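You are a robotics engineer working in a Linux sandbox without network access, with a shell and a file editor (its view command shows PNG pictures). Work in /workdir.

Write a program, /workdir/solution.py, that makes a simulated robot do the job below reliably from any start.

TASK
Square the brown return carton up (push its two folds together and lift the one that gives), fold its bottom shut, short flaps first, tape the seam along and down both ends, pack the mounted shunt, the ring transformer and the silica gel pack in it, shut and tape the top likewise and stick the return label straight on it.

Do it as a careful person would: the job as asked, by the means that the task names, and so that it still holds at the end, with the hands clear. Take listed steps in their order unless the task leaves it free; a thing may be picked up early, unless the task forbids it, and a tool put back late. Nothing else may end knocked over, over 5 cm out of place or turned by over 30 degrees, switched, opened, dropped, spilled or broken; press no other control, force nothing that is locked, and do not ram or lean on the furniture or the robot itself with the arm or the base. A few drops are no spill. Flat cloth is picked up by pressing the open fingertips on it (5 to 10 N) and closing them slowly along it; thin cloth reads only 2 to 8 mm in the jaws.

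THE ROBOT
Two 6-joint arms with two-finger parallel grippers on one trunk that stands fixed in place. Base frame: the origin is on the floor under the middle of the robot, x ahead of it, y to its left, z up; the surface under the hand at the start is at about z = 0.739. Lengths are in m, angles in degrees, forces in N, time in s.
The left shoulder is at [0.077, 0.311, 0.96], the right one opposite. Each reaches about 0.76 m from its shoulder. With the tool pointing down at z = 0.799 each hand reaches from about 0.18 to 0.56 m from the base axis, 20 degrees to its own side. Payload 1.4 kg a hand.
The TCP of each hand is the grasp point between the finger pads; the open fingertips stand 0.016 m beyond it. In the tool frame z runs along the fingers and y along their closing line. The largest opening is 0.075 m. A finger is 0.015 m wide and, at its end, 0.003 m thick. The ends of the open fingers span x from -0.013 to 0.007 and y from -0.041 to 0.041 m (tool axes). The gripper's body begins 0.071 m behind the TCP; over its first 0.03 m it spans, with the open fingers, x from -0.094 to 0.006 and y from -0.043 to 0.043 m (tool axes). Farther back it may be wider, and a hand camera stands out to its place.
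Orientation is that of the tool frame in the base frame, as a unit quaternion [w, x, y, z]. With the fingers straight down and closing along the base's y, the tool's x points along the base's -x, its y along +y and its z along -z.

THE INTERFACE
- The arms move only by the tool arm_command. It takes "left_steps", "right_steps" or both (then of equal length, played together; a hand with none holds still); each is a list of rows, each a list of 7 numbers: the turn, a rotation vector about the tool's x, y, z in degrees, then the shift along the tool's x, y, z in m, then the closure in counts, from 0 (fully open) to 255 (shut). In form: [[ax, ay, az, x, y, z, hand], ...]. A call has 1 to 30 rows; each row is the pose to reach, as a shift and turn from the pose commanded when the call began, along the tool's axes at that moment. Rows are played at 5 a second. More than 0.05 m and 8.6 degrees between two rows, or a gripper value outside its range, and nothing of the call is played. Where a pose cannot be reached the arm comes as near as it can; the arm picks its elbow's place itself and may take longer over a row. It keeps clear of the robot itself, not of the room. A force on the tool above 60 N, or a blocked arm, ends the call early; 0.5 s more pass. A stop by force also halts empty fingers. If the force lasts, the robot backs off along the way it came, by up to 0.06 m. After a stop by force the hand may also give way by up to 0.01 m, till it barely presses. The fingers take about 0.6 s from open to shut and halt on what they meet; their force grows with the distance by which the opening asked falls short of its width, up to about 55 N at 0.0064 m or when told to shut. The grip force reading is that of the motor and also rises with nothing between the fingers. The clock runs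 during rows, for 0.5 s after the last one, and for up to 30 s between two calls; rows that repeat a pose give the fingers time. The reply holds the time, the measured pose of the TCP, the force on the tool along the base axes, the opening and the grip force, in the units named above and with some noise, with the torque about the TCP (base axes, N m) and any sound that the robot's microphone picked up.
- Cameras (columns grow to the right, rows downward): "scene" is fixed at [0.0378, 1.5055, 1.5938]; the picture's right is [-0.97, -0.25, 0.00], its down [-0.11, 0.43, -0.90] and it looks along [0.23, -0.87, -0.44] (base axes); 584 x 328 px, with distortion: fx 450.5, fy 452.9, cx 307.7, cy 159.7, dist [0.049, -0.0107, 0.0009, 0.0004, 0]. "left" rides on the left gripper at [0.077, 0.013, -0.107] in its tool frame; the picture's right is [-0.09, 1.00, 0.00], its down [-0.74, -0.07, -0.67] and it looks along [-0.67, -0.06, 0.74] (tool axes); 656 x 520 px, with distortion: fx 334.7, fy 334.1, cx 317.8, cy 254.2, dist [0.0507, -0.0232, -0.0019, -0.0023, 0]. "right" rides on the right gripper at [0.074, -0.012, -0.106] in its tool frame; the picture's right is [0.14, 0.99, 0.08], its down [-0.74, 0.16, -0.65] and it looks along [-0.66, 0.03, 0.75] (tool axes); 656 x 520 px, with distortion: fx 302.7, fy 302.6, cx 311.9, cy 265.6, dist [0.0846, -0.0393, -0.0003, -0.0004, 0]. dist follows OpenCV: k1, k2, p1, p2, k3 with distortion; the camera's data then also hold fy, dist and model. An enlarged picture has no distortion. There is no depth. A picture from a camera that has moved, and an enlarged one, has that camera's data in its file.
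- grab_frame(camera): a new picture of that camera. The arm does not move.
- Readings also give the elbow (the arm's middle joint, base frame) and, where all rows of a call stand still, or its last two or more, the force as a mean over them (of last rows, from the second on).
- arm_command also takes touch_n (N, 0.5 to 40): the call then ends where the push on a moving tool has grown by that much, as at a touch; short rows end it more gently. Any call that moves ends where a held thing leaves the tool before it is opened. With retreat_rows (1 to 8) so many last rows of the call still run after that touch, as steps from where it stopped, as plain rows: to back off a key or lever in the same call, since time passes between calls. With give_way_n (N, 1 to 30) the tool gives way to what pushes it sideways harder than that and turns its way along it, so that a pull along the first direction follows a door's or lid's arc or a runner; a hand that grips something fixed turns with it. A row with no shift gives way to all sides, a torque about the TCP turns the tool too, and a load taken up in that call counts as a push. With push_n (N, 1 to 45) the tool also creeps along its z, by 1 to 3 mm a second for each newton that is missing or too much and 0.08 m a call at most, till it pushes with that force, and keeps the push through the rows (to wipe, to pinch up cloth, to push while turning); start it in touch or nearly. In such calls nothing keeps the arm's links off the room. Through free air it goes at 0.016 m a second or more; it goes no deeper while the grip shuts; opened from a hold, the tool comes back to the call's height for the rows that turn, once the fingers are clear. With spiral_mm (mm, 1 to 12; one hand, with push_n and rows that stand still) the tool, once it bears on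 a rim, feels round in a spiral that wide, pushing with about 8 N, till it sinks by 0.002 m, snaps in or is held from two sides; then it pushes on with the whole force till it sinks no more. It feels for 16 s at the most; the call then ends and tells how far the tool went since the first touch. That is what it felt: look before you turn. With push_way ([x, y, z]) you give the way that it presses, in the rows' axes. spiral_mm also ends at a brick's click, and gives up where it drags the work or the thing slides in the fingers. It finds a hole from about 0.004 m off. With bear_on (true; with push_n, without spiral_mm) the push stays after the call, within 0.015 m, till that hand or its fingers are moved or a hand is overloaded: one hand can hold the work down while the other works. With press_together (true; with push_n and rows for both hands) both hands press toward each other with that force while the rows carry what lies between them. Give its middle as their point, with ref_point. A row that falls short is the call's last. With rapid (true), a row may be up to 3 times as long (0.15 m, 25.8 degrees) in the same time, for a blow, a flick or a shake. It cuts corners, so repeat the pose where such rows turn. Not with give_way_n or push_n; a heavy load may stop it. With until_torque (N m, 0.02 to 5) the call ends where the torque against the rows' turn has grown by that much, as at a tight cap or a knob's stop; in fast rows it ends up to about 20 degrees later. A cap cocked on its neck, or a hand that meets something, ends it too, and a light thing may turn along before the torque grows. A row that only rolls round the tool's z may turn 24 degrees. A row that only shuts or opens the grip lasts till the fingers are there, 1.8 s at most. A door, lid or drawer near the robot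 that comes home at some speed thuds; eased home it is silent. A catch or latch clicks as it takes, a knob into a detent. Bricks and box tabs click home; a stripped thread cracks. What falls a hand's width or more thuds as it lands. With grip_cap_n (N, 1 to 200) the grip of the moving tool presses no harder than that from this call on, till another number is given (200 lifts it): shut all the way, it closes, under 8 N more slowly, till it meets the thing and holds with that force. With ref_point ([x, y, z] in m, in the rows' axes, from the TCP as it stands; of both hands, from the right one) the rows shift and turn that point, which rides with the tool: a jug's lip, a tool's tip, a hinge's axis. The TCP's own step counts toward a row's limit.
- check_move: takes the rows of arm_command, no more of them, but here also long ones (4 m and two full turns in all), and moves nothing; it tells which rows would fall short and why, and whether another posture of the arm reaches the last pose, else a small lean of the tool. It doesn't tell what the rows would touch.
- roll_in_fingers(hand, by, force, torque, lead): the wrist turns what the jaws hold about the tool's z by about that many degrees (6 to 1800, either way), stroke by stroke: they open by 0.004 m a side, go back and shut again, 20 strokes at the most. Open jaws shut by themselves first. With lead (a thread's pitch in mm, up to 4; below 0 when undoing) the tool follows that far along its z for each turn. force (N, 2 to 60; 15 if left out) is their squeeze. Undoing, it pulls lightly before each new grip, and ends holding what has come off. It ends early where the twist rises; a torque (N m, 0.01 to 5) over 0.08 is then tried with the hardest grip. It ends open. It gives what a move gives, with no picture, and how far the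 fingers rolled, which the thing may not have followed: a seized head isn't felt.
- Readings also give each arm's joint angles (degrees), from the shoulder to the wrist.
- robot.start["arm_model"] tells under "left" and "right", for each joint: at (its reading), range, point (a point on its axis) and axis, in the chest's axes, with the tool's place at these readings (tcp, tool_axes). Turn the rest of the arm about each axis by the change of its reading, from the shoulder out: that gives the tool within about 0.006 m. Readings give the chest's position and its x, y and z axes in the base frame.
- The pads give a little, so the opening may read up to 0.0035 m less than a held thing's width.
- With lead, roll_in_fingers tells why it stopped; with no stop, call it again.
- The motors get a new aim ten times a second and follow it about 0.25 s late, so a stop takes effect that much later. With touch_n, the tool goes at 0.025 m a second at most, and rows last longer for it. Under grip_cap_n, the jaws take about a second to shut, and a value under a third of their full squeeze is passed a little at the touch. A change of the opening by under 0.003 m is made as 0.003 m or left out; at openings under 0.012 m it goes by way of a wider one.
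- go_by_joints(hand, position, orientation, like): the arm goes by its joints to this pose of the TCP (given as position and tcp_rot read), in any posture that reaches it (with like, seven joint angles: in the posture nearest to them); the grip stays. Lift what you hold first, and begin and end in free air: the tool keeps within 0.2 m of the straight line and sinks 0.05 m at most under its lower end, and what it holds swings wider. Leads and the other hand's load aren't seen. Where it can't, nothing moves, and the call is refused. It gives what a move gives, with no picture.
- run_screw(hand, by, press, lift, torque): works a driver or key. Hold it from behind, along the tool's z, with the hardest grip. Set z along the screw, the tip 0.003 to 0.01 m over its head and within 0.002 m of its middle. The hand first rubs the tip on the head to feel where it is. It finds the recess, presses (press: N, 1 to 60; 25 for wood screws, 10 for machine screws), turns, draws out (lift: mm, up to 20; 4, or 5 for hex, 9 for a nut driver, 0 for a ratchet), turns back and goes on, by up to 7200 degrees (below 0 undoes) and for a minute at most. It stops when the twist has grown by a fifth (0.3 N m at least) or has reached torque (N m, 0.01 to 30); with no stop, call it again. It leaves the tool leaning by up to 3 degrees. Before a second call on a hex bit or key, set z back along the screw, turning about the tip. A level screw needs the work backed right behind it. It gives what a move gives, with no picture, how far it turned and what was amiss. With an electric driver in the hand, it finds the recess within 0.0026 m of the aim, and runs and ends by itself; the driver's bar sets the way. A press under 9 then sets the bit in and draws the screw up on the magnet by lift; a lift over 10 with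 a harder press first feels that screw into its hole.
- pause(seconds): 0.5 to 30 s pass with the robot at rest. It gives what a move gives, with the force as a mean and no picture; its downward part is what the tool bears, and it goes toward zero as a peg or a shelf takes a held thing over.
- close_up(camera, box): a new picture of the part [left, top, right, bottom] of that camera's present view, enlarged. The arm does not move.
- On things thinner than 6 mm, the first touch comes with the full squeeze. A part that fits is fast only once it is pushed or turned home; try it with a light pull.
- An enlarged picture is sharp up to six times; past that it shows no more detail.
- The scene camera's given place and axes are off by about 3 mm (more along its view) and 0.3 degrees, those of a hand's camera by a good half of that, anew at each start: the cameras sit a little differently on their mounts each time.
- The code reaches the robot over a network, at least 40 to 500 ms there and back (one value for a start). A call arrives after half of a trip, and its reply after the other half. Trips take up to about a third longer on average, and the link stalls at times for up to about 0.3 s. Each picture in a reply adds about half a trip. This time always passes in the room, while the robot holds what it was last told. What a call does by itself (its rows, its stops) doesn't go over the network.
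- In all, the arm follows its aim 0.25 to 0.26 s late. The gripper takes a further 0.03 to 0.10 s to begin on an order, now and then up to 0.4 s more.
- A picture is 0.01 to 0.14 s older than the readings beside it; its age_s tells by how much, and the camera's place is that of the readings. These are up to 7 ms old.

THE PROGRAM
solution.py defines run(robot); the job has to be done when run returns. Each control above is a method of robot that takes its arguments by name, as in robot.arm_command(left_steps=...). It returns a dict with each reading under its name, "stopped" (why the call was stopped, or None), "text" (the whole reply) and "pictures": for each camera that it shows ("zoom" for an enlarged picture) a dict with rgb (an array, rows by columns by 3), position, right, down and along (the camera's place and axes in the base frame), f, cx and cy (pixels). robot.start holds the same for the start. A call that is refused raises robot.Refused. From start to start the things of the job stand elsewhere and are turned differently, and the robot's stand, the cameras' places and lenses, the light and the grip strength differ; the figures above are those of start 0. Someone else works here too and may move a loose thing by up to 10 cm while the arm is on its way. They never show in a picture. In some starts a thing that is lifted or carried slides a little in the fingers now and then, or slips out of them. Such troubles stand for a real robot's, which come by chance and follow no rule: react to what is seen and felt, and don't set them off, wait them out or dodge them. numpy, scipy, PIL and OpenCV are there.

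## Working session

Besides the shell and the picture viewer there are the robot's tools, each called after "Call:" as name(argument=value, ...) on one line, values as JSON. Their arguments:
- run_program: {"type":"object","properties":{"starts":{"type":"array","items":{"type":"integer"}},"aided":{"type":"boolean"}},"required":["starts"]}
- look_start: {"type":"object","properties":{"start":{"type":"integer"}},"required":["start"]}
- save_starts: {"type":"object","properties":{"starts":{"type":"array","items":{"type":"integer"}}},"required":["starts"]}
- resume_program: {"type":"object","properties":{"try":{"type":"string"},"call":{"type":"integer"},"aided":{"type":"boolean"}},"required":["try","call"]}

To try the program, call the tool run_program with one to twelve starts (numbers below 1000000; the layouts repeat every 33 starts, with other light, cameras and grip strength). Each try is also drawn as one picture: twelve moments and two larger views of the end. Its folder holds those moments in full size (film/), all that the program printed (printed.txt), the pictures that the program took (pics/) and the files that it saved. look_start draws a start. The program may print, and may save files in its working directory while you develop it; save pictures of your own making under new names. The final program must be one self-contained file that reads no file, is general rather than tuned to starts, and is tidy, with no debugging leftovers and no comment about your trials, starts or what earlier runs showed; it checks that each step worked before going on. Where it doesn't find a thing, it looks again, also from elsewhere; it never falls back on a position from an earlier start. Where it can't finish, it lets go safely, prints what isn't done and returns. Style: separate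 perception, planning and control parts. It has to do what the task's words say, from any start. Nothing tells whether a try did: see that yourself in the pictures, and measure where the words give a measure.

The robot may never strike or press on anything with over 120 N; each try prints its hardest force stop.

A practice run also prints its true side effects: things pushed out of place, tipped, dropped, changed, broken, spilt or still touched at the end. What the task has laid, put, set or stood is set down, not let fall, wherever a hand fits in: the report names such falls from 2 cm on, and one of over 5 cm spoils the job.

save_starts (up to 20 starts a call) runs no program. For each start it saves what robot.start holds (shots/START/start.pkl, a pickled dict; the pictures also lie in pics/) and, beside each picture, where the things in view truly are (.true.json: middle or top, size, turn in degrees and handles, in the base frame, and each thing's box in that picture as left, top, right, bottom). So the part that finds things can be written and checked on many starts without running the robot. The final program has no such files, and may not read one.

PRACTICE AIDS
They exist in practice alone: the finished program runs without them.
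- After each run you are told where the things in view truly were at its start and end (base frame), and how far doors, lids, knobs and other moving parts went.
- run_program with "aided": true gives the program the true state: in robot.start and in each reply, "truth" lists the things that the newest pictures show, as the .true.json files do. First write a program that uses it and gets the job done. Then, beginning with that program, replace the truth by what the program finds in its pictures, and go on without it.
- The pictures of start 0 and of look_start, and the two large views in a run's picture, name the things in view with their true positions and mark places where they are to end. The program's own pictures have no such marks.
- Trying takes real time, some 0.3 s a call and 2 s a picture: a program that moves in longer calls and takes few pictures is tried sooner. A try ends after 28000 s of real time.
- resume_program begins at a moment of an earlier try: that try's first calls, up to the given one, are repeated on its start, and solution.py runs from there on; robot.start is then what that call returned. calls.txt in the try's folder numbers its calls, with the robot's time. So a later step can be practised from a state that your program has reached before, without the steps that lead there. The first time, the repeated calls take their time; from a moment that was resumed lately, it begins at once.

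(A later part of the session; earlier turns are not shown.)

```bash
cd /workdir && cat src/f_plans.py
```

```text
# ======================================================================== planning: the moves of the job

DOWN = frame(-Z, x=-X)
ACROSS, ASLANT, PACKING = -90.0, -28.0, -126.0
TAPING_SHIFT = np.array([0.03, -0.04, 0])
LABEL_LANE = Boxes.between([-.06, -.2, -.075], [.06, 0, 0])


def tips(points, R, sink=0.003):
    """Tool poses whose fingertips reach a little beyond these points."""
    return Pose(points, R) * Pose(sink * Z - TIP)


def best_of(plans, what):
    """Of several (options, ...) the one with the best way."""
    plan = max(plans, key=lambda p: p[0].score[0])
    if plan[0].margins[0, 0] < -3:
        raise Failure('no arm can ' + what)
    return plan


def best_pair(options, enough=0.03):
    """For each hand the rank of the way that goes best with the other hand's."""
    _, right, left = options['right'].beside(options['left'], enough)
    return {'left': left, 'right': right}


class Grips:
    """The tool poses with which a thing can be taken. Askew jaws turn it as they close, to the pose `held`.

    The first `square` grips are not askew; the others repeat these in the same order."""

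    def __init__(self, thing):
        build = thing.build
        self.askew, lean, side, turn, shift = grid((0, -15, 15, -30, 30), range(-45, 31, 5), (0, 180), build.turns, build.shifts)
        spot = build.spot * thing.scale + vectors(shift, 0, 0.007 * np.abs(sind(lean)))
        self.held, self.taken = (tips(spot, rot(Z, side + turn + a) @ rot(Y, -lean) @ frame(-Z, x=X), 0) for a in (0, self.askew))
        self.opening, self.square = min(thing.width() + 0.035, FULL_OPENING), (self.askew == 0).sum()
        self.cost = np.abs(self.askew) / 20 + np.abs(lean) / 100 + np.abs(turn) / 100 + 10 * np.abs(shift)
        self.possible = thing.width() / cosd(self.askew) + 0.03 * np.abs(sind(self.askew)) < self.opening - 0.008
        self.possible &= (self.askew == 0) | (len(build.turns) == 1)
        for poses, opening in ((self.taken, self.opening), (self.held, thing.width())):
            balls = gripper_balls(opening)
            self.possible &= (build.boxes[1:].distance(poses[:, None](balls[:, :3]) / thing.scale) - balls[:, 3]).min(1) > -0.003


def reach_options(cell, thing, poses, opening, cost=0.0):
    """Ways straight down to tool poses at the table."""
    return Options(cell.bot[thing.hand], Pose.row([poses + 0.07 * Z, poses]), cell.room(thing.name, 'table'),
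                   cell.table_box(), cost, opening, bare=0.03, keep=60, least=3)


def grip_scores(cell, thing, grips):
    """How good each grip is where the thing lies now."""
    scores = reach_options(cell, thing, thing.pose * grips.taken, grips.opening, grips.cost).scores
    return np.where(grips.possible & (scores + grips.cost > 2), scores, -np.inf)


def upright_scores(grips):
    return np.where(grips.possible & (grips.askew == 0) & (grips.held.R[:, 2, 2] < -0.9), 5 - grips.cost, -np.inf)


def work_zone(cell):
    """The room that the carton needs while it is stood up, turned and tipped."""
    return sum((Boxes(cell.spot + 0.02 * X, rot(Z, yaw), [.17, .075, .3]) for yaw in (0, 45, 90, 135)),
               Boxes(cell.spot + TAPING_SHIFT, rot(Z, ASLANT), [.19, .1, .3]))


def plan_parking(cell, thing, grips, now, wanted, zone):
    """A grip for now and a free place outside a zone from where one of the wanted grips can follow."""
    arm, balls = cell.bot[thing.hand], thing.balls()
    x, y, yaw = grid(np.arange(0.06, 0.46, 0.025), np.arange(-0.55, 0.54, 0.025), range(0, 360, 15))
    places = cell.desk * Pose(vectors(x, y, LOOKS[thing.name].level), rot(Z, yaw))
    places = places[norm((places.p - arm_base(thing.hand))[:, :2]) < 0.62]
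    centres = places[:, None](balls[:, :3])
    gap, spare = ((boxes.distance(centres) - balls[:, 3]).min(1) for boxes in (
        cell.room(thing.name, 'table') + zone, work_zone(cell) + LABEL_LANE.at(cell.things[LABEL].pose)))
    places, spare, gap = (a[gap > 0.008] for a in (places, spare, gap))
    if not len(gap) or not np.isfinite(wanted.max()):
        raise Failure('there is no free place for the ' + thing.name)

    def best_grips(scores):
        some = np.flatnonzero(np.isfinite(scores))
        some = some[np.argsort(-scores[some])]
        some = some[np.sort(np.unique(some % grips.square, return_index=True)[1])[:40]]
        margin = joint_margin(arm.model.joints(places[:, None] * grips.held[some] + 0.03 * Z))
        total = scores[some] + 2 * merit(margin, 25)
        return some[total.argmax(1)], total.max(1)

    (first, a), (second, b) = best_grips(now), best_grips(wanted)
    score = a + b + merit(gap, 0.04) + 2 * ramp(spare, -0.02, 0.01) - 2 * norm(places.p - thing.pose.p)
    few = np.argsort(-score)[:900]
    score = score[few] + sum(reach_options(cell, thing, places[few] * grips.held[k[few]], grips.opening).scores
                             for k in (first, second))
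    if not np.isfinite(score.max()):
        raise Failure('the %s cannot be set down within reach' % thing.name)
    return first[few[score.argmax()]], places[few[score.argmax()]]


def plan_putting(cell, thing):
    """A free place for a thing that is held."""
    grips = Grips(thing)
    same = np.where(norm(grips.held.p - thing.grip.p) + norm(grips.held.R - thing.grip.R).sum(1) < 1e-6, 0, -np.inf)
    return plan_parking(cell, thing, grips, same, same, work_zone(cell))[1]


def plan_return(cell, thing, grips):
    """How well each grip can lay a thing back about where it was found, and the place for each."""
    x, y, turn = grid((0, -.02, .02), (0, -.02, .02), (0, -18, 18))
    places = Pose(thing.home.p + vectors(x, y, 0), rot(Z, turn) @ thing.home.R)
    scores = np.array([grip_scores(cell, Thing(thing.name, place), grips)
                       - 100 * in_zone(Thing(thing.name, place), cell.room(thing.name, 'table')) for place in places])
    scores = np.where((grips.askew == 0) & (scores > -50), scores - (np.hypot(x, y) / 0.02 + np.abs(turn) / 18)[:, None], -np.inf)
    if not np.isfinite(scores.max()):
        raise Failure('the place of the %s cannot be reached' % thing.name)
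    return np.resize(scores.max(0)[:grips.square], len(grips.cost)), places[np.resize(scores.argmax(0)[:grips.square], len(grips.cost))]


def plan_retreat(cell, hand):
    """A pose a little way off from where a hand is, with as much room as can be had."""
    arm = cell.bot[hand]
    poses = arm.pose + 0.05 * unit(vectors(*grid((-1, 0, 1), (-1, 0, 1), (0.01, 1, 2))) - arm.pose.R[:, 2])
    q = arm.model.joints(poses)
    return poses[np.argmax(cell.space(hand).clearance(q) + np.minimum(joint_margin(q), 0))]


def plan_slide(cell, hand, name, top, shifts, costs, force):
    """A fingertip pressed on top of a thing slides it by one of some shifts."""
    k, lean, spin = grid(range(len(shifts)), range(0, 76, 5), range(0, 360, 30))
    tip, k = tips(top, rot(Z, heading(top - arm_base(hand))) @ rot(Y, -lean) @ DOWN @ rot(Z, spin)), k.astype(int)
    cell.bot[hand].carry(point=TIP)
    options = Options(cell.bot[hand], Pose.row([tip + 0.03 * Z, tip, tip + shifts[k], tip + shifts[k] + 0.04 * Z]), cell.room(name),
                      cost=np.array(costs)[k] + lean / 200, forces=np.outer([0, 1, 1, 0], -force * Z))
    return best_of([(options,)], 'reach the ' + name)[0].ways[0]


def plan_pull(cell, thing, force):
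    """A slide that draws a far thing nearer."""
    boxes, out, turns = thing.boxes(), unit((thing.pose.p - arm_base(thing.hand)) * [1, 1, 0]), np.arange(-60, 61, 20)
    shifts = -0.09 * rot(Z, turns) @ out
    free = (cell.room(thing.name, 'table') + cell.off_table()).distance(boxes.C[0] + shifts)
    return plan_slide(cell, thing.hand, thing.name, boxes.C[0] + boxes.H[0, 2] * Z - 0.012 * out, shifts,
                      np.abs(turns) / 100 - 2 * merit(free, 0.08), force)


def squaring_margin(cell, carton):
    """Degrees that the arms have to spare for squaring the flat carton where it lies."""
    stop, lifter = plan_squaring(carton)
    ways = {'left': [stop, stop + 0.04 * Z], 'right': [lifter + 0.04 * Z] + fold_arc(carton, lifter, (2, 50, 100, 140))}
    return min(joint_margin(cell.bot[hand].model.joints(way)).min() for hand, way in ways.items())


def plan_flat_place(cell):
    """The flat carton where both hands can square it, with as little as possible in the way."""
    carton, plans = cell.carton, []
    for x, y, yaw in zip(*grid((0, 0.02), (0.03, 0.06, 0.09, 0.12), range(-105, -69, 5))):
        target = Carton(Pose([cell.lying_spot[0] + x, y, carton.pose.p[2]], rot(Z, yaw)))
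        zone = flat_zone(carton, target)
        cost = norm(target.middle - carton.middle) / 0.1 + carton.pose.angle_to(target.pose) / 40
        cost += sum((5 if t.name == LABEL else 1) * in_zone(t, zone) for t in cell.things.values())
        rim = target.panels.corners()
        cost += 100 * max(0, 0.005 - cell.desk.local(rim)[..., 0].min()) + 100 * max(0, 0.02 - cell.fixed.distance(rim).min())
        plans.append((cost - 5 * merit(squaring_margin(cell, target), 12), target))
    return min(plans, key=lambda p: p[0])[1]


def flat_zone(carton, target):
    """What the flat carton sweeps on its way, and the room for the hand that lifts its fold."""
    turn = wrap(heading(target.pose.R[:, 0]) - heading(carton.pose.R[:, 0]))
    sheet = Boxes.between([-.11, -.13, -.01], [.26, .13, .1]).at(carton.pose)
    return sum((sheet.at(carton.slide(carton.middle + s * (target.middle - carton.middle), s * turn))
                for s in np.linspace(0, 1, 9)), Boxes.between([.26, -.1, -.01], [.34, .05, .1]).at(target.pose))


def in_zone(thing, zone):
    boxes = thing.boxes()
    rims = np.linspace(boxes.corners(), np.roll(boxes.corners(), 3, 1), 7)
    return zone.distance(rims).min() < 0.003


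def plan_drag(cell, place, turn, force):
    """Ways for two fingertips that press on the flat carton's flaps and slide it."""
    carton, options = cell.carton, {}
    motions = [carton.slide(carton.middle + s * (place - carton.middle), s * turn) for s in np.linspace(0, 1, 5)]
    for hand in HANDS:
        x, y, lean, way, spin = grid((0.09, 0.13), (-0.09, 0.09), (0, 15, 30), range(0, 360, 60), range(0, 360, 45))
        tip = carton.pose * tips(vectors(0.075 - SIDE[hand] * x, y, 0.01), rot(Z, way) @ rot(Y, lean) @ rot(Z, spin) @ DOWN)
        ways = Pose.row([tip + 0.04 * Z] + [m * tip for m in motions] + [motions[-1] * tip + 0.04 * Z])
        cell.bot[hand].carry(point=TIP)
        options[hand] = Options(cell.bot[hand], ways, cell.room('carton', 'table'), cost=lean / 60 - 3 * x,
                                forces=np.outer([0, 1, 1, 1, 1, 1, 0], -force * Z))
    return {hand: options[hand].ways[rank] for hand, rank in best_pair(options).items()}


def plan_squaring(carton):
    """The left fingertip before the ledge of the lower flap, and the right one before the fold that gives."""
    pose = carton.pose
    stop = pose * tips([.02, -.142, .0085], frame(cosd(55) * Y - sind(55) * Z, x=-X), 0)
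    axes = frame(-cosd(32) * X - sind(32) * Z, x=-Y)
    return stop, pose * tips([.27, -.028, .003], axes, 0) * Pose(np.sign(axes[2, 1]) * FULL_OPENING / 2 * Y)


def fold_arc(carton, lifter, angles):
    return [lifter + carton.pose.R @ [WIDTH * (cosd(a) - 1) - 0.013, 0, WIDTH * (sind(a) - sind(2))] for a in angles]


def plan_stand_up(cell, end, yaws):
    """A pinch on the uppermost flap of the lying carton that rolls this end to the top."""
    carton, panels, plans = cell.carton, cell.carton.panels, []
    flap = 4 + 4 * end + panels.C[4 + 4 * end:8 + 4 * end, 2].argmax()
    inward = carton.pose.R[:, 1] * (1 - 2 * end)
    start = Pose(carton.middle, frame(Z, x=inward))
    local, shares = panels.at(start.inverse()), np.linspace(0, 1, 8)
    spin, dip, slant, along = grid((0, 180), (0, 10, 20), range(-60, 61, 15), (-.03, 0, .03))
    pinches = [Pose(local.C[flap] + vectors(-.018, along, 0),
                    rot(Z, slant) @ rot(Y, dip * max(0, 1 - 3 * s)) @ frame(X, y=Z) @ rot(Z, spin)) for s in shares]
    for hand, yaw in itertools.product(HANDS, yaws):
        turn = wrap(yaw - heading(inward) - 90 * (flap % 2 == 0), 180)
        way = [carton.slide(start.p + s * (cell.spot - start.p), turn * s * s) * start * Pose(R=rot(Y, 90 * s)) for s in shares]
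        way = [w + (cell.table + 0.015 * (0 < s < 1) - local.at(w).corners()[..., 2].min()) * Z for w, s in zip(way, shares)]
        tool = [w * pinch for w, pinch in zip(way, pinches)]
        cost = dip / 60 + np.abs(slant) / 240 + 8 * np.abs(along) + abs(yaw - yaws[0]) / 100
        options = Options(cell.bot[hand], Pose.row([tool[0] - 0.045 * inward] + tool + [tool[-1] + 0.045 * Z]),
                          cell.room('carton'), cost=cost, opening=0.04)
        plans.append((options, hand, way[-1] * start.inverse()))
    options, hand, motion = best_of(plans, 'stand the carton up')
    return hand, options.ways[0], motion


def flap_pinches(carton, side, alongs):
    """Tool poses that pinch a standing flap from above, their lean and place along it, and the other panels."""
    flap = 4 + 4 * carton.upper_end + side
    up = carton.panels.R[flap, :, 1] * (2 * carton.upper_end - 1)
    right = np.cross(Z, carton.outward(side))
    spin, lean, along = grid((0, 180), range(-60, 61, 10), alongs)
    across = np.cross(up, right)
    poses = Pose(carton.panels.C[flap] + 0.018 * up + np.outer(along, right), rot(across, lean) @ frame(-up, y=across) @ rot(Z, spin))
    return poses, lean, along, carton.panels[np.arange(12) != flap]


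def plan_turn(cell, place, yaw, lift):
    """A pinch on a standing long flap that takes the carton to a place and heading."""
    carton, plans = cell.carton, []
    turn = wrap(yaw - heading(carton.pose.R[:, 0]), 180)
    motions = [carton.slide(carton.middle + s * (place - carton.middle), s * turn) for s in np.linspace(0, 1, 5)]
    for hand, side in itertools.product(HANDS, carton.standing_sides()):
        pinch, lean, along, others = flap_pinches(carton, side, (-.06, -.03, 0, .03, .06))
        ways = Pose.row([pinch + 0.045 * Z, pinch] + [m * pinch + lift * Z for m in motions] + [motions[-1] * pinch + z * Z for z in (0, 0.045)])
        plans.append((Options(cell.bot[hand], ways, cell.room('carton'), [others] * 2 + [others.at(m) for m in motions + motions[-1:] * 2],
                              np.abs(lean) / 200 + 3 * np.abs(along), 0.04, bare=0), hand))
    options, hand = best_of(plans, 'turn the carton')
    return hand, options.ways[0], motions[-1]


class Push:
    """Fingertips that fold one of the upper flaps inward, as far as `last` degrees."""

    def __init__(self, carton, side, last, opening, aside=np.zeros(3)):
        self.hinge, self.out = carton.panels.C[side] + HALF_HEIGHT[side % 2] * Z, carton.outward(side)
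        self.first, self.last, self.opening, self.aside = carton.upper_flaps()[side], last, opening, aside
        self.inset, self.downward = (0, 0) if side % 2 else (0.012, 22)
        if opening:
            spin, *self.leans, tilt = grid((0, 180), range(-10, 61, 5), range(-25, 50, 5), [0])
        else:
            spin, *self.leans, tilt = grid(range(0, 360, 30), range(0, 51, 10), range(0, 41, 10), range(-45, 46, 15))
        self.axes = rot(self.out, tilt) @ frame(-Z, x=self.out) @ rot(Z, spin)
        self.carton, self.side = carton, side

    def normal(self, angle):
        return sind(angle) * Z + cosd(angle) * self.out

    def step(self, angle, force=0.0, force_angle=0.0, gap=0.006):
        point = self.hinge + (0.06 - self.inset * angle / 90) * self.normal(angle + 90) + gap * self.normal(angle)
        lean = self.leans[0] + (self.leans[1] - self.leans[0]) * angle / self.last
        pose = tips(point + self.aside * (0.2 + 0.8 * ramp(angle, 110, 50)), rot(np.cross(Z, self.out), lean) @ self.axes)
        return Step(pose, force=-force * self.normal(max(force_angle, self.downward)))

    def stages(self):
        angles = np.linspace(self.first, self.last, 6)
        return [self.first, *angles], [self.step(self.first, gap=0.03)] + [self.step(a, 5.0, a) for a in angles]

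    def options(self, cell, hand):
        angles, steps = self.stages()
        cell.bot[hand].carry(point=TIP)
        return Options(cell.bot[hand], Pose.row([s.pose for s in steps]), cell.room('carton'),
                       [self.carton.folded([self.side], a).panels for a in angles], np.abs(np.subtract(*self.leans)) / 200,
                       self.opening, np.array([s.force for s in steps]))

    def choose(self, index):
        self.axes, self.leans = self.axes[index], [lean[index] for lean in self.leans]

    def read(self, arm, drift):
        """The flap's angle, and how far from its hinge the fingertips are."""
        line = arm.pose(TIP - 0.003 * Z) - self.hinge - drift
        inward, up = -line @ self.out, line[2]
        radius = max(np.hypot(inward, up), 0.01)
        return wrap(np.degrees(np.arctan2(inward, up) + np.arcsin(0.006 / radius)) - 90) + 90, radius


def plan_short_flap(cell, side):
    """The hand that folds a short flap, its push, and the other hand's pinch on the near long flap."""
    carton = cell.carton
    hand, near = 'left' if carton.outward(side)[1] > 0 else 'right', carton.side(-X, (0, 2))
    push = Push(carton, side, 145 if cell.packed else 152, FULL_OPENING, 0.02 * carton.outward(near))
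    pinch, lean, along, others = flap_pinches(carton, near, SIDE[hand] * np.array([.05, .07, .085]))
    options = {hand: push.options(cell, hand), OTHER[hand]: Options(
        cell.bot[OTHER[hand]], Pose.row([pinch + 0.045 * Z] + [pinch] * 6), cell.room('carton'), others,
        np.abs(SIDE[hand] * lean - 45) / 60 - 10 * np.abs(along), 0.04, [-s.force * [1, 1, 0] for s in push.stages()[1]], bare=0)}
    ranks = best_pair(options)
    push.choose(options[hand].index[ranks[hand]])
    return hand, push, options[OTHER[hand]].ways[ranks[OTHER[hand]]]


LONG_FLAP_OPENINGS = {'left': 0, 'right': FULL_OPENING}


def plan_long_flap(cell, side):
    """The hand that folds a long flap, its push, and the other hand's way to back the opposite wall."""
    carton, out = cell.carton, -cell.carton.outward(side)
    hand = 'left' if out @ carton.lid(ASLANT).R[:, 1] < 0 else 'right'
    push = Push(carton, side, 93, LONG_FLAP_OPENINGS[hand])
    opening, arm = LONG_FLAP_OPENINGS[OTHER[hand]], cell.bot[OTHER[hand]]
    spin, lean, tilt = grid((0, 180), range(10, 71, 5), [0]) if opening else grid(range(0, 360, 30), range(10, 61, 10), range(-45, 46, 15))
    pose = tips(carton.panels.C[2 - side] + (HALF_HEIGHT[0] - 0.014) * Z + 0.005 * out,
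                rot(np.cross(Z, out), lean) @ rot(out, tilt) @ frame(-Z, x=out) @ rot(Z, spin))
    arm.carry(point=TIP)
    options = {hand: push.options(cell, hand), arm.hand: Options(
        arm, Pose.row([pose + 0.03 * out] + [pose] * 6), cell.room('carton'), carton.panels, np.abs(lean - 35) / 100, opening,
        [-s.force * [1, 1, 0] for s in push.stages()[1]], bare=0.025)}
    ranks = best_pair(options)
    push.choose(options[hand].index[ranks[hand]])
    return hand, push, options[arm.hand].ways[ranks[arm.hand]]


def seam_of(carton):
    """The middle of the shut seam, with x the way the tape is laid."""
    return carton.lid(ASLANT + 180) + CARD / 2 * Z


def plan_hold(cell, opening, force):
    """The left fingers come down astride the seam and hold both long flaps."""
    seam = seam_of(cell.carton)
    lean, spin = grid((26, 32, 38), (0, 180))
    ways = Pose.row([seam * tips([0.04, 0, z], rot(Y, lean) @ DOWN @ rot(Z, spin)) for z in (0.078, 0.033, 0.002)])
    options = Options(cell.bot['left'], ways, cell.room('carton'), cost=np.abs(lean - 32) / 30, opening=opening,
                      forces=np.outer([0, .5, 1], -force * Z))
    return best_of([(options,)], 'hold the flaps down')[0].ways[0]


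def gun_at(x, z, tilt):
    """The gun in the seam's frame with its roller at a point; at tilt 0 its nose points down."""
    return Pose([x, 0, z], rot(Y, float(tilt)) @ np.column_stack([-Z, -X, Y])) * Pose(-ROLLER)


FAR_TILT, TAPE_DOWN = 48, 0.057


def taping_scores(grips):
    """The gun is held with the hand's camera toward its nose and the fingers leaning a little that way."""
    lean = np.degrees(np.arcsin(grips.held.R[:, 0, 2]))
    fit = (grips.askew == 0) & (grips.held.R[:, 0, 0] > 0) & (np.abs(lean - 10) < 6)
    return np.where(fit, 5 - np.abs(lean - 10) / 8, -np.inf)


def plan_steady(cell, seam, grip, force):
    """Where the left fingertip holds the carton, on the laid tape and clear of the gun."""
    stages = [(.098, .012, 20), (.104, .017, 36), (.136, .018, FAR_TILT), (.126, -.016, FAR_TILT), (.126, -TAPE_DOWN, 30)]
    pushes = np.array([[0, 0, -6], [0, 0, 0], [0, 0, 0], [-6, 0, 0], [-6, 0, 0]]) @ seam.R.T
    gun = seam * Pose.row([gun_at(*stage) for stage in stages]) * grip
    x, y, way, dip, spin = grid((-.07, -.055, -.04), (-.008, -.02), range(70, 151, 8), range(25, 56, 5), range(0, 360, 20))
    tip = seam * tips(vectors(x, y, .003), rot(Z, way) @ rot(Y, 90 + dip) @ rot(Z, spin))
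    options = {'right': Options(cell.bot['right'], gun[None], cell.room('carton'), opening=0.022, forces=pushes),
               'left': Options(cell.bot['left'], Pose.row([tip + 0.04 * Z] + [tip] * 4), cell.room('carton'), cell.carton.panels,
                               -30 * y - dip / 60, forces=np.outer([0, 1, 1, 1, 1], -force * Z) - pushes * [1, 1, 0], bare=0.02, keep=1200)}
    return tip[options['left'].index[best_pair(options, 0.06)['left']]]


def plan_tip_over(cell, force):
    """Two finger pads take the long walls near a top corner and tip the carton over its far short edge.

    Gives each hand's way and pad, the direction from the right pad to the left one, and the carton's motion."""
    carton = cell.carton
    start = Pose(carton.middle, carton.lid(ASLANT).R)
    local, left = carton.panels.at(start.inverse()), start.R[:, 1]
    shares = np.array([0, 0, .17, .33, .5, .67, .83, 1, 1])
    gaps = np.array([.025, 0, 0, 0, 0, 0, 0, 0, .025])
    edge = np.array([LENGTH / 2 + CARD, 0, cell.table - start.p[2]])
    way = [start * (Pose().turned(rot(Y, 90 * s), edge) - 0.2 * min(1.7 * s, 1) * X) for s in shares]
    tilt, roll, lag, finger = grid((40, 50, 60, 70), range(-100, 21, 10), (0, 15, 30, 45), (1, -1))
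    pads, options = TIP + np.outer(finger, Y) * FULL_OPENING / 2, {}
    for hand, s in SIDE.items():
        ways = Pose.row([w * Pose([-.09, s * (.091 + gap), .034], rot(Y, roll + lag * ramp(share, .17, .67) - 90 * share)
                                  @ rot(X, -s * tilt) @ frame(-Z, y=s * Y) @ rot(Z, 90 - 90 * finger)) * Pose(-pads)
                         for w, gap, share in zip(way, gaps, shares)])
        cell.bot[hand].carry(point=TIP)
        options[hand] = Options(cell.bot[hand], ways, cell.room('carton'), [local.at(w) for w in way], -lag / 150,
                                FULL_OPENING, np.outer(gaps == 0, -s * force * left), bare=0)
    plans = {hand: (options[hand].ways[rank] - 0.012 * SIDE[hand] * left, pads[options[hand].index[rank]])
             for hand, rank in best_pair(options).items()}
    return plans, left, way[-1] * start.inverse()


def carton_walls(cell):
    return cell.carton.panels[[0, 1, 2, 3, 8, 9, 10, 11]]


def carton_floor(cell):
    return cell.carton.lid(ACROSS) - (HALF_HEIGHT[0] + HALF_HEIGHT[1] - CARD / 2) * Z


SLOTS = {SHUNT: (-.035, .05), RING: (.07, -.012), SILICA: (-.015, -.02)}


def plan_packing(cell, thing, grips):
    """How well each grip can put a thing into the carton, near its slot and beside the others, and the tool's pose."""
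    floor, balls, slot = carton_floor(cell), thing.balls(), SLOTS[thing.name]
    x, y, lean, roll, yaw = grid(np.linspace(-.025, .025, 11), np.linspace(0, -.024, 7) * np.sign(slot[1]),
                                 range(5, 31, 5), (0, 6, 12, 18), (0, 180))
    tools = floor * tips(vectors(slot[0] + x, slot[1] + y, .012), rot(X, roll) @ rot(Z, yaw) @ frame(-Z, x=X) @ rot(Y, lean), 0)
    options = Options(cell.bot[thing.hand], Pose.row([tools + 0.215 * Z, tools]), cell.room('carton', 'table', thing.name),
                      carton_walls(cell), roll / 36 + np.abs(y) / 0.015, thing.width() + 0.01, keep=len(x) // 12)
    tools = tools[options.index][:, None]
    places = tools * grips.held[:grips.square].inverse()
    rise = floor.p[2] - places[:, :, None](thing.build.boxes.corners().reshape(-1, 3) * thing.scale)[..., 2].min(2)
    beside = (cell.contents().distance(places[:, :, None](balls[:, :3])) - balls[:, 3]).min(2)
    pitch = np.abs(places.R[..., 2] @ floor.R[:, 0])
    scores = options.score[:, None] + 2 * merit(beside + 0.003, 0.012) - 10 * pitch - np.abs(floor.local(places.p)[..., 0] - slot[0]) / 0.03
    scores = np.where((pitch < 0.2) & grips.possible[:grips.square] & (options.margins[:, :1] > 3), scores, -np.inf)
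    k = np.arange(len(grips.cost)) % grips.square
    best = scores.argmax(0)[k]
    return scores[best, k], tools[best, 0] + np.outer(rise[best, k], Z)


def plan_descent(cell, hand, pose, opening):
    """A way down into the carton that keeps as far from its walls as can be."""
    balls = np.vstack([gripper_balls(opening), cell.bot[hand].load_balls])
    x, y = grid(*[np.linspace(-.036, .036, 25)] * 2)
    way = [pose]
    for height in (0.02, 0.045, 0.075, 0.11, 0.15, 0.215):
        poses = pose + vectors(x, y, height)
        q = cell.bot[hand].model.joints(poses)
        centres, radii = arm_balls(cell.bot[hand].model, q, balls)
        gap = np.minimum(((carton_walls(cell) + cell.contents()).distance(centres) - radii).min(1), 0.02)
        way.append(poses[np.argmax(gap + np.minimum(joint_margin(q), 4) - 0.15 * norm((poses.p - way[-1].p)[:, :2]))])
    return way[::-1]


class LabelPlan:
    """A pinch on the label's overhang with which it can be peeled off and laid along one of the top flaps."""

    def __init__(self, cell, label):
        arm = cell.bot[label.hand]
        first, self.dip, self.slant, self.spin, side, turn = grid((0, 10, 20, 30, 40, 50), (35, 45, 55), range(-45, 46, 15),
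                                                                  (0, 180), (1, -1), (90, -90))
        self.place = seam_of(cell.carton) * Pose(vectors(0, 0.031 * side, 0), rot(Z, turn))
        self.pinch = self.tool(first, 0, 0.016 * sind(first))
        at = label.pose * self.pinch
        peel = Options(arm, Pose.row([at * Pose(-0.04 * Z), at, at + 0.1 * Z]), cell.room(LABEL), label.boxes(),
                       np.abs(first - 20) / 80 + np.abs(self.slant) / 100, 0.03, keep=len(first))
        lay = Options(arm, Pose.row(self.laying() + [self.parting(*stage) for stage in self.PARTING]), cell.room('carton'),
                      cell.carton.panels, self.dip / 80, 0.012, keep=len(first))
        scores = peel.scores + lay.scores
        if not np.isfinite(scores.max()):
            raise Failure('the label cannot be taken to the carton')
        for name in ('dip', 'slant', 'spin', 'place', 'pinch'):
            setattr(self, name, getattr(self, name)[scores.argmax()])

    def tool(self, dip, y, z):
        return tips(vectors(0, y - 0.043, z), rot(X, -dip) @ rot(Z, self.slant) @ frame(Y, y=Z) @ rot(Z, self.spin), 0)

    def balls(self):
        """Balls that fill the label as it hangs from the fingers, in the tool frame."""
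        x, y = grid((-0.022, 0.022), (-0.02, 0.01, 0.04))
        return np.column_stack([self.tool(0.0, 0, 0).local(vectors(x, y, 0)), 0.016 + 0 * x])

    def laying(self):
        """The free end comes down first."""
        y, z = 0.1 - 0.1 * cosd(self.dip + 10), 0.1 * sind(self.dip + 10)
        return [self.place * self.tool(self.dip, *at) for at in ((y, z + 0.025), (y, z), (0.009, 0.04), (0.002, 0.018))]

    PARTING = ((85, 0.012, 0.018, 0), (95, 0.045, 0.012, 0.035), (105, 0.045, 0, 0.035), (105, 0.045, 0, FULL_OPENING))

    def parting(self, dip, y, z, opening):
        """The finger on the printed side is at this point, while the one on the glue draws off."""
        return self.place * self.tool(float(dip), y, z) * Pose(np.multiply.outer(-cosd(self.spin) * opening / 2, Y))


def plan_dabs(cell, place, force):
    """Fingertip presses along the label, between two poses above its ends."""
    plans = []
    for hand in HANDS:
        lean, way, spin = grid((0, 15, 30), range(0, 360, 60), range(0, 360, 45))
        dabs = [place * tips([0, y, 0.003], rot(Z, way) @ rot(Y, lean) @ rot(Z, spin) @ DOWN) for y in np.linspace(0.048, -0.048, 7)]
        ways = Pose.row([dabs[0] + 0.04 * Z] + dabs + [dabs[-1] + 0.04 * Z])
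        plans.append((Options(cell.bot[hand], ways, cell.room('carton'), cost=lean / 50, forces=-force * Z), hand))
    options, hand = best_of(plans, 'press the label on')
    return hand, options.ways[0]
```

```bash
cd /workdir && cat src/g_control.py src/h_workcell.py
```

```text
# ======================================================================== control: soft arms in true coordinates

JOINT_BIAS = np.array([0, .1, .14, 0, 0, 0])
OPEN, SHUT = 0, 255


def friction_band(q):
    """Degrees by which each joint trails its command; friction grows with the weight that a joint bears."""
    reach = 0.26 * (sind(q[1]) + cosd(q[1] + q[2] - 104)) + 0.1 * sind(q[1] + q[2] + q[3])
    return np.array([.34, .55 + 1.4 * abs(reach), .74, .5 + .7 * abs(sind(q[1] + q[2] + q[3])), .68, .6])


def closure(opening):
    return int(np.clip(round(255 * (1 - opening / FULL_OPENING)), 0, 255))


class Step:
    """A tool pose to reach, with the closure and the force that the tool is to exert there (None: as before)."""

    def __init__(self, pose, grip=None, force=None):
        self.pose, self.grip, self.force = pose, grip, force


class Arm:
    """One arm's state: its readings, the pose it was told, and the true pose and force that this aims at."""

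    def __init__(self, hand, model, reply):
        self.hand, self.model, self.q, self.drag = hand, model, None, np.zeros(6)
        self.read(reply)
        self.told, self.aim, self.grip = read_pose(reply, hand), self.q, closure(self.opening)
        self.force, self.spring = np.zeros(3), np.zeros(6)
        self.bearing, self.adrift, self.idle, self.squeeze = False, True, True, 200
        self.carry()

    def carry(self, balls=np.zeros((0, 4)), weight=0.0, middle=np.zeros(3), point=np.zeros(3)):
        """Note what the hand holds: its shape, weight and middle, and the point that it works with (tool frame)."""
        self.load_balls, self.weight, self.middle, self.point = balls, weight, middle, point

    def halt(self, told):
        """A stop of either arm takes the tension out of both."""
        self.told, self.aim, self.force, self.spring, self.adrift = told, self.q, np.zeros(3), np.zeros(6), True

    def read(self, reply):
        pose = read_pose(reply, self.hand)
        before, self.q = self.q, inverse(self.hand, pose.p, pose.R)
        if before is not None:
            self.drag = np.where(np.abs(self.q - before) > 0.3, np.sign(self.q - before), self.drag)
        self.opening, self.felt = reply[self.hand + '_grip_width'], np.array(reply[self.hand + '_force'])

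    @property
    def pose(self):
        return self.model.tool(self.q)

    @property
    def goal(self):
        return self.model.tool(self.aim)

    def told_joints(self):
        return inverse(self.hand, self.told.p, self.told.R)

    def tool_balls(self):
        return np.vstack([gripper_balls(self.opening), self.load_balls])

    def balls(self):
        centres, radii = arm_balls(self.model, self.q[None], self.tool_balls())
        return centres[0], radii

    def twist(self, q, force, point):
        """How far the joints' springs are wound up by a force at a point of the tool."""
        p, R, points, axes = self.model.chain(q)
        torque = (np.cross((p + R @ point)[..., None, :] - points, force[..., None, :]) * axes).sum(-1)
        return np.degrees(torque / JOINT_STIFFNESS)

    def exerted(self):
        """The force that the joints' springs put on the working point."""
        per_newton = self.twist(np.tile(self.q, (3, 1)), np.eye(3), self.point).T
        wound = self.told_joints() - self.q + JOINT_BIAS - self.twist(self.q, self.weight * Z, self.middle)
        band = friction_band(self.q)
        return np.linalg.lstsq(per_newton / band[:, None], wound / band - self.drag, rcond=None)[0]

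    def sample(self, steps, counts):
        """Joint angles, closures and forces of the rows that lead through these steps."""
        poses, grips, forces, pose, grip, force = [], [], [], self.goal, self.grip, self.force
        for step, count in zip(steps, counts):
            grip = grip if step.grip is None else step.grip
            new_force = force if step.force is None else np.asarray(step.force, float)
            for share in np.arange(1, count + 1) / count:
                poses.append(pose.towards(step.pose, share))
                grips.append(grip)
                forces.append(force + share * (new_force - force))
            pose, force = step.pose, new_force
        q = self.model.joints(poses)
        if np.any((q < JOINT_LOW) | (q > JOINT_HIGH)):
            raise Failure('a pose is out of the %s arm\'s reach' % self.hand)
        return q, grips, np.array(forces)

    def lead(self, q, forces):
        """Joint angles to ask for, so that the arm gets to q against its friction and exerts these forces."""
        springs = self.twist(q, forces, self.point) + self.twist(q, self.weight * Z, self.middle)
        at = self.aim if self.bearing else self.q
        slack = np.clip(self.told_joints() - self.spring - at + JOINT_BIAS, -friction_band(at), friction_band(at))
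        asked = []
        for target in q:
            moves = np.abs(target - at) > 0.12
            slack = np.where(moves, friction_band(target) * np.sign(target - at), 0.75 * slack)
            at = np.where(moves, target, at)
            asked.append(at + slack - JOINT_BIAS)
        return np.clip(asked + springs, JOINT_LOW + 0.3, JOINT_HIGH - 0.3), springs


class Control:
    """Moves the arms and takes pictures."""

    def __init__(self, robot):
        self.robot, self.calibration = robot, Calibration(robot.start)
        self.arms = {h: Arm(h, self.calibration.arms[h], robot.start) for h in HANDS}
        self.hues, self.sounds = {}, ''

    def __getitem__(self, hand):
        return self.arms[hand]

    def _take(self, reply):
        for arm in self.arms.values():
            arm.read(reply)
        self.sounds += str(reply.get('heard', ''))
        return reply

    def _rows(self, asked, grips):
        """Tool poses for these joint angles, with more rows put in where a step would be too long."""
        rows, last = {h: [] for h in asked}, {h: self[h].told for h in asked}
        poses = {h: [Pose(p, R) for p, R in zip(*forward(h, q)[:2])] for h, q in asked.items()}
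        for k in range(len(next(iter(asked.values())))):
            parts = 1 + int(max(max(norm(poses[h][k].p - last[h].p) / 0.048, last[h].angle_to(poses[h][k]) / 8.3)
                                for h in asked))
            for h in asked:
                rows[h] += [(last[h].towards(poses[h][k], (j + 1) / parts), grips[h][k], k) for j in range(parts)]
                last[h] = poses[h][k]
        return rows

    def _play(self, plans, hold=1, **options):
        """Play rows of (joint angles, closures, forces) for one or both hands. Tells whether they ran to the end."""
        asked, springs, grips = {}, {}, {}
        for h, (q, grip, force) in plans.items():
            asked[h], springs[h] = self[h].lead(q, force)
            grips[h] = grip
        rows = {h: r + r[-1:] * hold for h, r in self._rows(asked, grips).items()}
        for first in range(0, len(next(iter(rows.values()))), 30):
            part = {h: r[first:first + 30] for h, r in rows.items()}
            steps = {h + '_steps': [[*map(float, turn_vector(self[h].told.R.T @ pose.R)),
                                     *map(float, self[h].told.local(pose.p)), int(grip)] for pose, grip, _ in r]
                     for h, r in part.items()}
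            before = {h: read_pose_of(arm) for h, arm in self.arms.items()}
            reply = self._take(self.robot.arm_command(**steps, **options))
            short = re.search(r'(\w+) hand out of reach\D*(\d+)', reply['text'])
            for h, r in part.items():
                arm, last = self[h], r[int(short.group(2)) - 1 if short else -1]
                arm.told, arm.grip, k = self._stop_place(arm, r, reply) if reply['stopped'] else last
                arm.aim, arm.force, arm.spring = plans[h][0][k], plans[h][2][k], springs[h][k]
            if reply['stopped']:
                for h, arm in self.arms.items():
                    arm.halt(arm.told if h in part else before[h])
                if 'touch_n' in options:
                    return False
                raise Failure('a move was stopped: ' + reply['stopped'])
            if short:
                self[short.group(1)].adrift = True
                raise Failure('the %s arm fell short' % short.group(1))
        return True

    @staticmethod
    def _stop_place(arm, rows, reply):
        """After a stop the robot keeps the point of the rows' line that is nearest to where the tool is."""
        found = re.search(r'row (\d+)', reply['stopped'])
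        played = rows[:int(found.group(1))] if found else rows
        if 'the measured one' in reply['stopped']:
            return (read_pose(reply, arm.hand), *played[-1][1:])
        at, options = read_pose(reply, arm.hand).p, []
        for before, (pose, grip, k) in zip([arm.told] + [row[0] for row in played], played):
            line = pose.p - before.p
            share = np.clip((at - before.p) @ line / (line @ line + 1e-12), 0, 1)
            options.append((before.towards(pose, share), grip, k))
        return min(options[::-1], key=lambda option: norm(option[0].p - at))

    def move(self, ways, pace=0.015, hold=1, **options):
        """Move in straight lines, `pace` metres a row. `ways` gives each hand equally many poses or steps."""
        ways = {h: [s if isinstance(s, Step) else Step(s) for s in way] for h, way in ways.items()}
        counts = []
        for h, way in ways.items():
            poses = [self[h].goal] + [s.pose for s in way]
            forces = list(itertools.accumulate([s.force for s in way], lambda a, b: a if b is None else b,
                                               initial=self[h].force))
            counts.append([max(norm(b.p - a.p) / pace, a.angle_to(b) / min(6, 300 * pace), norm(np.subtract(g, f)) / 2, 1)
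                           for a, b, f, g in zip(poses, poses[1:], forces, forces[1:])])
        counts = np.ceil(np.max(counts, 0) - 1e-6).astype(int)
        return self._play({h: self[h].sample(way, counts) for h, way in ways.items()}, hold, **options)

    def go(self, hand, *way, **options):
        return self.move({hand: way}, **options)

    def settle(self, hand, pose=None, within=0.0015, tries=3):
        """Go to a pose in free air and correct what is left."""
        pose = pose or self[hand].goal
        for _ in range(tries):
            if norm(self[hand].pose.p - pose.p) < within and norm(self[hand].goal.p - pose.p) < within:
                break
            self.go(hand, pose, pace=0.006)

    def touch(self, hand, way, distance, force=3.0):
        """Move along a direction until the tool meets something. Tells whether it did."""
        start = self[hand].goal
        self.go(hand, start + 0.005 * way, pace=0.003, hold=0)
        return not self.go(hand, start + distance * way, pace=0.004, hold=0, touch_n=force)

    def follow(self, hand, way):
        """Go along a way given by joint angles."""
        rows = []
        for a, b in zip(way, way[1:]):
            line = forward(hand, np.linspace(a, b, 9))
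            length = norm(np.diff(line[0], axis=0)).sum()
            count = int(max(length / 0.036, norm(b - a) / 7.5)) + 1
            rows += list(np.linspace(a, b, count + 1)[1:])
        before = rows[-2] if len(rows) > 1 else way[0]
        rows[-1:] = [before + share * (rows[-1] - before) for share in (0.55, 0.87, 1)]
        arm = self[hand]
        arm.bearing = False
        self.anchor(hand)
        self._play({hand: (np.array(rows), [arm.grip] * len(rows), np.tile(arm.force, (len(rows), 1)))})
        self.anchor(hand)

    def anchor(self, hand):
        """Make the commanded pose exactly known again, in free air. Where the robot refuses, it is left for later."""
        arm = self[hand]
        if arm.adrift:
            x, y, z, w = (float(c) for c in Rotation.from_matrix(arm.told.R).as_quat())
            with contextlib.suppress(self.robot.Refused):
                self._take(self.robot.go_by_joints(hand=hand, position=[float(c) for c in arm.told.p], orientation=[w, x, y, z]))
                arm.adrift = False

    def grip(self, hand, value, squeeze=200):
        """Set the closure, and the most newtons that the fingers may press with. Gives their opening."""
        arm = self[hand]
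        if (value, squeeze) != (arm.grip, arm.squeeze):
            options = {} if squeeze == arm.squeeze else {'grip_cap_n': squeeze}
            arm.grip, arm.squeeze = value, squeeze
            self._take(self.robot.arm_command(**{hand + '_steps': [[0.0] * 6 + [int(value)]] * 3}, **options))
        return arm.opening

    def pause(self, seconds=0.5):
        self._take(self.robot.pause(seconds=seconds))

    def look(self, camera, box=None):
        """A new picture, or an enlarged part of one, with the robot's own parts marked as hidden."""
        if box is None:
            picture = self.robot.grab_frame(camera=camera)['pictures'][camera]
        else:
            picture = self.robot.close_up(camera=camera, box=[int(c) for c in box])['pictures']['zoom']
        return self.view(camera, picture, box is not None)

    def view(self, camera, picture, enlarged=False):
        joints, given = None, camera_pose(picture)
        if camera == 'scene':
            pose = self.calibration.camera(camera) * self.calibration.scene_given.inverse() * given
        else:
            arm = self[camera]
            tool = read_pose_of(arm) if enlarged else given * arm.model.mount.inverse()
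            joints = inverse(camera, tool.p, tool.R)
            pose = self.calibration.camera(camera, joints) * (tool * arm.model.mount).inverse() * given
        view = View(camera, picture, pose, joints)
        for hand, arm in self.arms.items():
            if hand == camera:
                for hull in gripper_hulls(arm.opening):
                    view.hide(arm.model.tool(joints)(hull))
            else:
                view.hide_balls(*arm.balls())
        view.balance(*self.hues.get(camera, ()))
        return view


def read_pose_of(arm):
    return Pose(*forward(arm.hand, arm.q)[:2])


# ======================================================================== control: getting about and looking round

UNSEEN = (Boxes.between([.2, -1, 0], [1.2, 1, .8]) + Boxes.between([.68, -1, 0], [1.2, 1, 1.03])
          + Boxes.between([.15, -1, 0], [1.2, -.5, 2]))


class Workcell:
    """The robot, with what it knows of the things around it."""

    def __init__(self, robot):
        self.bot, self.things, self.carton, self.packed = Control(robot), {}, None, {}
        self.table, self.fixed, self.doubts = 0.74, UNSEEN, []
        self.desk = self.half_width = self.spot = self.lying_spot = None

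    def lay_out(self, desk, half_width, leaflet):
        """Note the table, what stands beside and on it, and the spots where the carton is worked on."""
        self.desk, self.half_width = desk, half_width
        sides = Boxes.between([-.2, -2, -1], [1, -half_width - .01, 2]) + Boxes.between([.3, half_width, -1], [1, 2, 2])
        self.fixed = sides.at(desk) + LEAFLET.at(leaflet)
        edge = desk.p @ desk.R[:, 0] / desk.R[0, 0]
        self.spot, self.lying_spot = (np.array([x + max(0, edge - 0.33), 0, self.table]) for x in (0.43, 0.47))

    def table_box(self):
        return Boxes.between([-1, -2, 0], [2, 2, self.table])

    def off_table(self):
        return (Boxes.between([-1, -2, -1], [0, 2, 1]) + Boxes.between([-1, self.half_width, -1], [1, 2, 1])).at(self.desk)

    def contents(self):
        return sum(self.packed.values(), Boxes()).at(self.carton.pose)

    def room(self, *ignore):
        parts = {name: thing.boxes() for name, thing in self.things.items() if thing.grip is None}
        parts.update(table=self.table_box(), carton=self.carton.panels if self.carton else Boxes())
        return sum((boxes for name, boxes in parts.items() if name not in ignore), self.fixed)

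    def space(self, hand, *ignore, alone=False):
        arm = self.bot[hand]
        return Space(arm.model, arm.tool_balls(), self.room(*ignore), None if alone else self.bot[OTHER[hand]].balls())

    def travel(self, hand, pose, *ignore):
        """Take the tool to a pose by a free way. The other arm makes room if it is idle."""
        arm, other = self.bot[hand], self.bot[OTHER[hand]]
        goal = arm.model.joints([pose])[0]
        if joint_margin(goal) < -6:
            raise Failure('a pose is out of the %s arm\'s reach' % hand)
        arm.idle = False
        line = arm_balls(arm.model, np.linspace(arm.q, goal, 12)[2:], arm.tool_balls())
        if other.idle and ball_gaps(line, other.balls()).min() < 0.06:
            self.rest(other.hand)
        self.bot.follow(hand, self.space(hand, *ignore).find_way(arm.q, goal))

    def rest(self, *hands):
        for hand in hands:
            pose = Pose([0.25, 0.37 * SIDE[hand], 1.04], DOWN)
            if norm(self.bot[hand].goal.p - pose.p) > 0.01:
                self.travel(hand, pose)
            self.bot[hand].idle = True

    def outlooks(self, hand, target, distances, lowest, tilts):
        """Joint angles at which this hand's camera has a free view of a point, its lines of sight and their tilts."""
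        model, other = self.bot[hand].model, self.bot[OTHER[hand]]
        limits = np.transpose([(0, 360), (lowest, 90), distances, (0, 360), tilts])
        around, up, far, spin, tilt = np.random.default_rng(1).uniform(*limits, (5000, 5)).T
        toward = rot(Z, around) @ rot(Y, -up)
        lines = far[:, None] * toward[..., 0]
        q = model.joints(Pose(target + lines, toward @ frame(-X, x=Y) @ rot(Z, spin) @ rot(X, -tilt)) * model.mount.inverse())
        good = np.flatnonzero(joint_margin(q) > 6)
        good = good[self.space(hand, alone=other.idle).clearance(q[good]) > 0.04]
        if self.carton and norm((target - self.carton.middle)[:2]) > 0.15:
            good = good[self.carton.panels.distance(target + np.linspace(0.2 * lines[good], lines[good], 12)).min(0) > 0.04]
        if not len(good):
            raise Failure('the %s camera cannot get a view' % hand)
        return q[good], lines[good], tilt[good]

    def watch(self, hand, target, distance, way=Z):
        """A picture of a point, taken as nearly as is handy from this distance and direction."""
        arm = self.bot[hand]
        q, lines, tilt = self.outlooks(hand, target, (0.85 * distance, 1.3 * distance), 25, (14, 25))
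        fitness = unit(lines) @ unit(way) - np.abs(norm(lines) - distance) + tilt / 150 - norm(q - arm.q) / 1500
        self.travel(hand, arm.model.tool(q[fitness.argmax()]))
        arm.idle = True
        return self.bot.look(hand)

    def find_flat(self):
        """Look for the flat carton, from one side after the other."""
        near = np.array([0.45, 0.03, self.table])
        for hand, way in itertools.product(HANDS, (Z, Z - 0.5 * X, Z + 0.5 * Y)):
            self.rest(OTHER[hand])
            view = self.watch(hand, near, 0.47, way)
            pose = find_flat_carton(view, self.table, near)
            if pose is not None:
                self.carton = Carton(pose)
                return
            card = view.on_plane(np.argwhere(view.card * view.free > 0.8)[::9, ::-1], self.table)
            card = card[norm(card - near) < 0.35]
            near = np.median(card, 0) if len(card) > 200 else near
        raise Failure('the carton was not found')

    def calibrate(self, count=7):
        """Find the arms' and cameras' errors from pictures of the flat carton in many postures. Gives those pictures."""
        calibration, views = self.bot.calibration, []
        calibration.sightings = []
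        for hand in HANDS:
            self.rest(OTHER[hand])
            views.append(self.watch(hand, self.carton.middle, 0.47))
            self.bot.hues[hand] = views[-1].grey, views[-1].tint
            q = self.outlooks(hand, self.carton.middle, (0.3, 0.4), 35, (12, 18))[0]
            chosen, good = [int(np.argmin(norm(q - self.bot[hand].q)))], 0
            while len(chosen) < count:
                chosen.append(int(np.argmax(norm((q[:, None] - q[chosen]) * [2, 1.5, 1.5, 1, 1, .6]).min(1))))
            while chosen:
                k = chosen.pop(np.argmin(norm(q[chosen] - self.bot[hand].q)))
                self.travel(hand, self.bot[hand].model.tool(q[k]))
                views.append(self.bot.look(hand))
                spread, reaches = ([.008] * 3 + [2] * 3, (35, 10, 4)) if good else ([.015] * 3 + [4] * 3, (60, 15, 4))
                if calibration.sight(views[-1], self.carton.pose, spread, reaches):
                    pose, misfit = calibration.solve(self.carton.pose)
                    self.carton, good = Carton(pose), good + 1
            if good < count - 2 or misfit.max() > 8:
                raise Failure('the pictures of the flat carton disagree')
        self.table = self.carton.pose.p[2] - CARD / 2
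        for view in views:
            view.pose = calibration.camera(view.camera, view.joints)
        return views

    def survey(self):
        """Find the carton, the robot's own errors, the table and all loose things."""
        for hand in HANDS:
            self.bot.anchor(hand)
            self.bot.grip(hand, SHUT)
        self.things, self.carton, self.bot.hues, self.fixed = {}, None, {}, UNSEEN
        self.find_flat()
        views = self.calibrate()
        for hand in ('right', 'left'):
            views += [self.watch(hand, self.carton.middle * [0, 1, 1] + [x, y * SIDE[hand], 0], 0.42)
                      for x, y in ((0.58, 0.3), (0.46, 0.45))]
            self.rest(hand)
        desk, half_width = find_table(views, np.array([*self.carton.middle[:2], self.table]))
        self.lay_out(desk, half_width, find_leaflet(views, desk))
        for name in (GUN, LABEL) + GOODS:
            self.things[name] = self.search(name, views)

    def search(self, name, views=()):
        """Find a thing on its side of the table, with more pictures from elsewhere as long as it doesn't show."""
        hand, views = BUILDS[name].hand, list(views)
        middle, taken = self.desk([0.25, 0.33 * SIDE[hand], 0]), self.room(name, 'table')
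        for x, y in ((0, 0), (0.1, -0.15), (0.1, 0.12), (-0.1, 0.12), (-0.1, -0.15)):
            sighting = find_thing(name, views, self.table, middle, 0.36, taken)
            near = sighting.pose.p if sighting else middle + [x, y * SIDE[hand], 0]
            views.append(self.watch(hand, near, 0.3))
            sighting = find_thing(name, views[-1:], self.table, near, 0.03 if sighting else 0.25, taken)
            if sighting:
                return Thing(name, sighting.pose, sighting.scale)
        raise Failure('the %s was not found' % name)

    def see(self, thing):
        """Find a thing anew."""
        view = self.watch(thing.hand, thing.pose.p, 0.32)
        sighting = find_thing(thing.name, [view], self.table, thing.pose.p, 0.14, self.room(thing.name, 'table'))
        thing.pose, thing.lost = (sighting or self.search(thing.name)).pose, False

    def glance(self, thing):
        """Tell from where the hand is whether a thing still lies in its place, and note that more exactly."""
        sighting = confirm_thing(thing, self.bot.look(thing.hand))
        if sighting is None or norm(sighting.pose.p - thing.pose.p) > 0.02 or sighting.pose.angle_to(thing.pose) > 15:
            return False
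        thing.pose = sighting.pose
        return True

    def carton_view(self, hand):
        target = np.array([*self.carton.middle[:2], self.carton.panels.corners()[..., 2].max() - 0.05])
        return self.watch(hand, target, 0.42, [-0.25, 0.65 * SIDE[hand], 0.72])

    def see_carton(self):
        """Fit the carton's state to new pictures, and give those. It may have slid, or be in one of the states in `doubts`."""
        views = [self.carton_view(hand) for hand in HANDS]
        carton, fit = fit_carton(views, self.carton)
        if fit.share < 0.65:
            guesses = [search_carton(views, guess, 0.12, range(-45, 46, 9)) for guess in [self.carton] + self.doubts]
            carton, fit = max([(carton, fit)] + [fit_carton(views, guess) for guess in guesses], key=lambda f: f[1].share)
        if carton.upper_end is not None and carton.upper_flaps()[::2].min() < 75:
            guess = search_flaps(views, carton)
            if guess is not carton:
                carton, fit = fit_carton(views, guess, 0.005)
        if fit.share < 0.45:
            raise Failure('the carton was not found')
        self.carton, self.doubts = carton, []
        return views

    def expect(self, carton):
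        """Look at the carton after work that should have left it in this state."""
        self.carton, self.doubts = carton, [self.carton] + [doubt for doubt in self.doubts if doubt is not carton]
        return self.see_carton()

    def check_carton(self, hand):
        """Make sure from where a hand is that the carton is still in its place."""
        carton, fit = fit_carton([self.bot.look(hand)], self.carton, 0.008, 2.0, 3.0)
        if fit.count > 30 and (fit.share < 0.35 or norm(carton.middle - self.carton.middle) > 0.015):
            raise Failure('the carton has moved')
```

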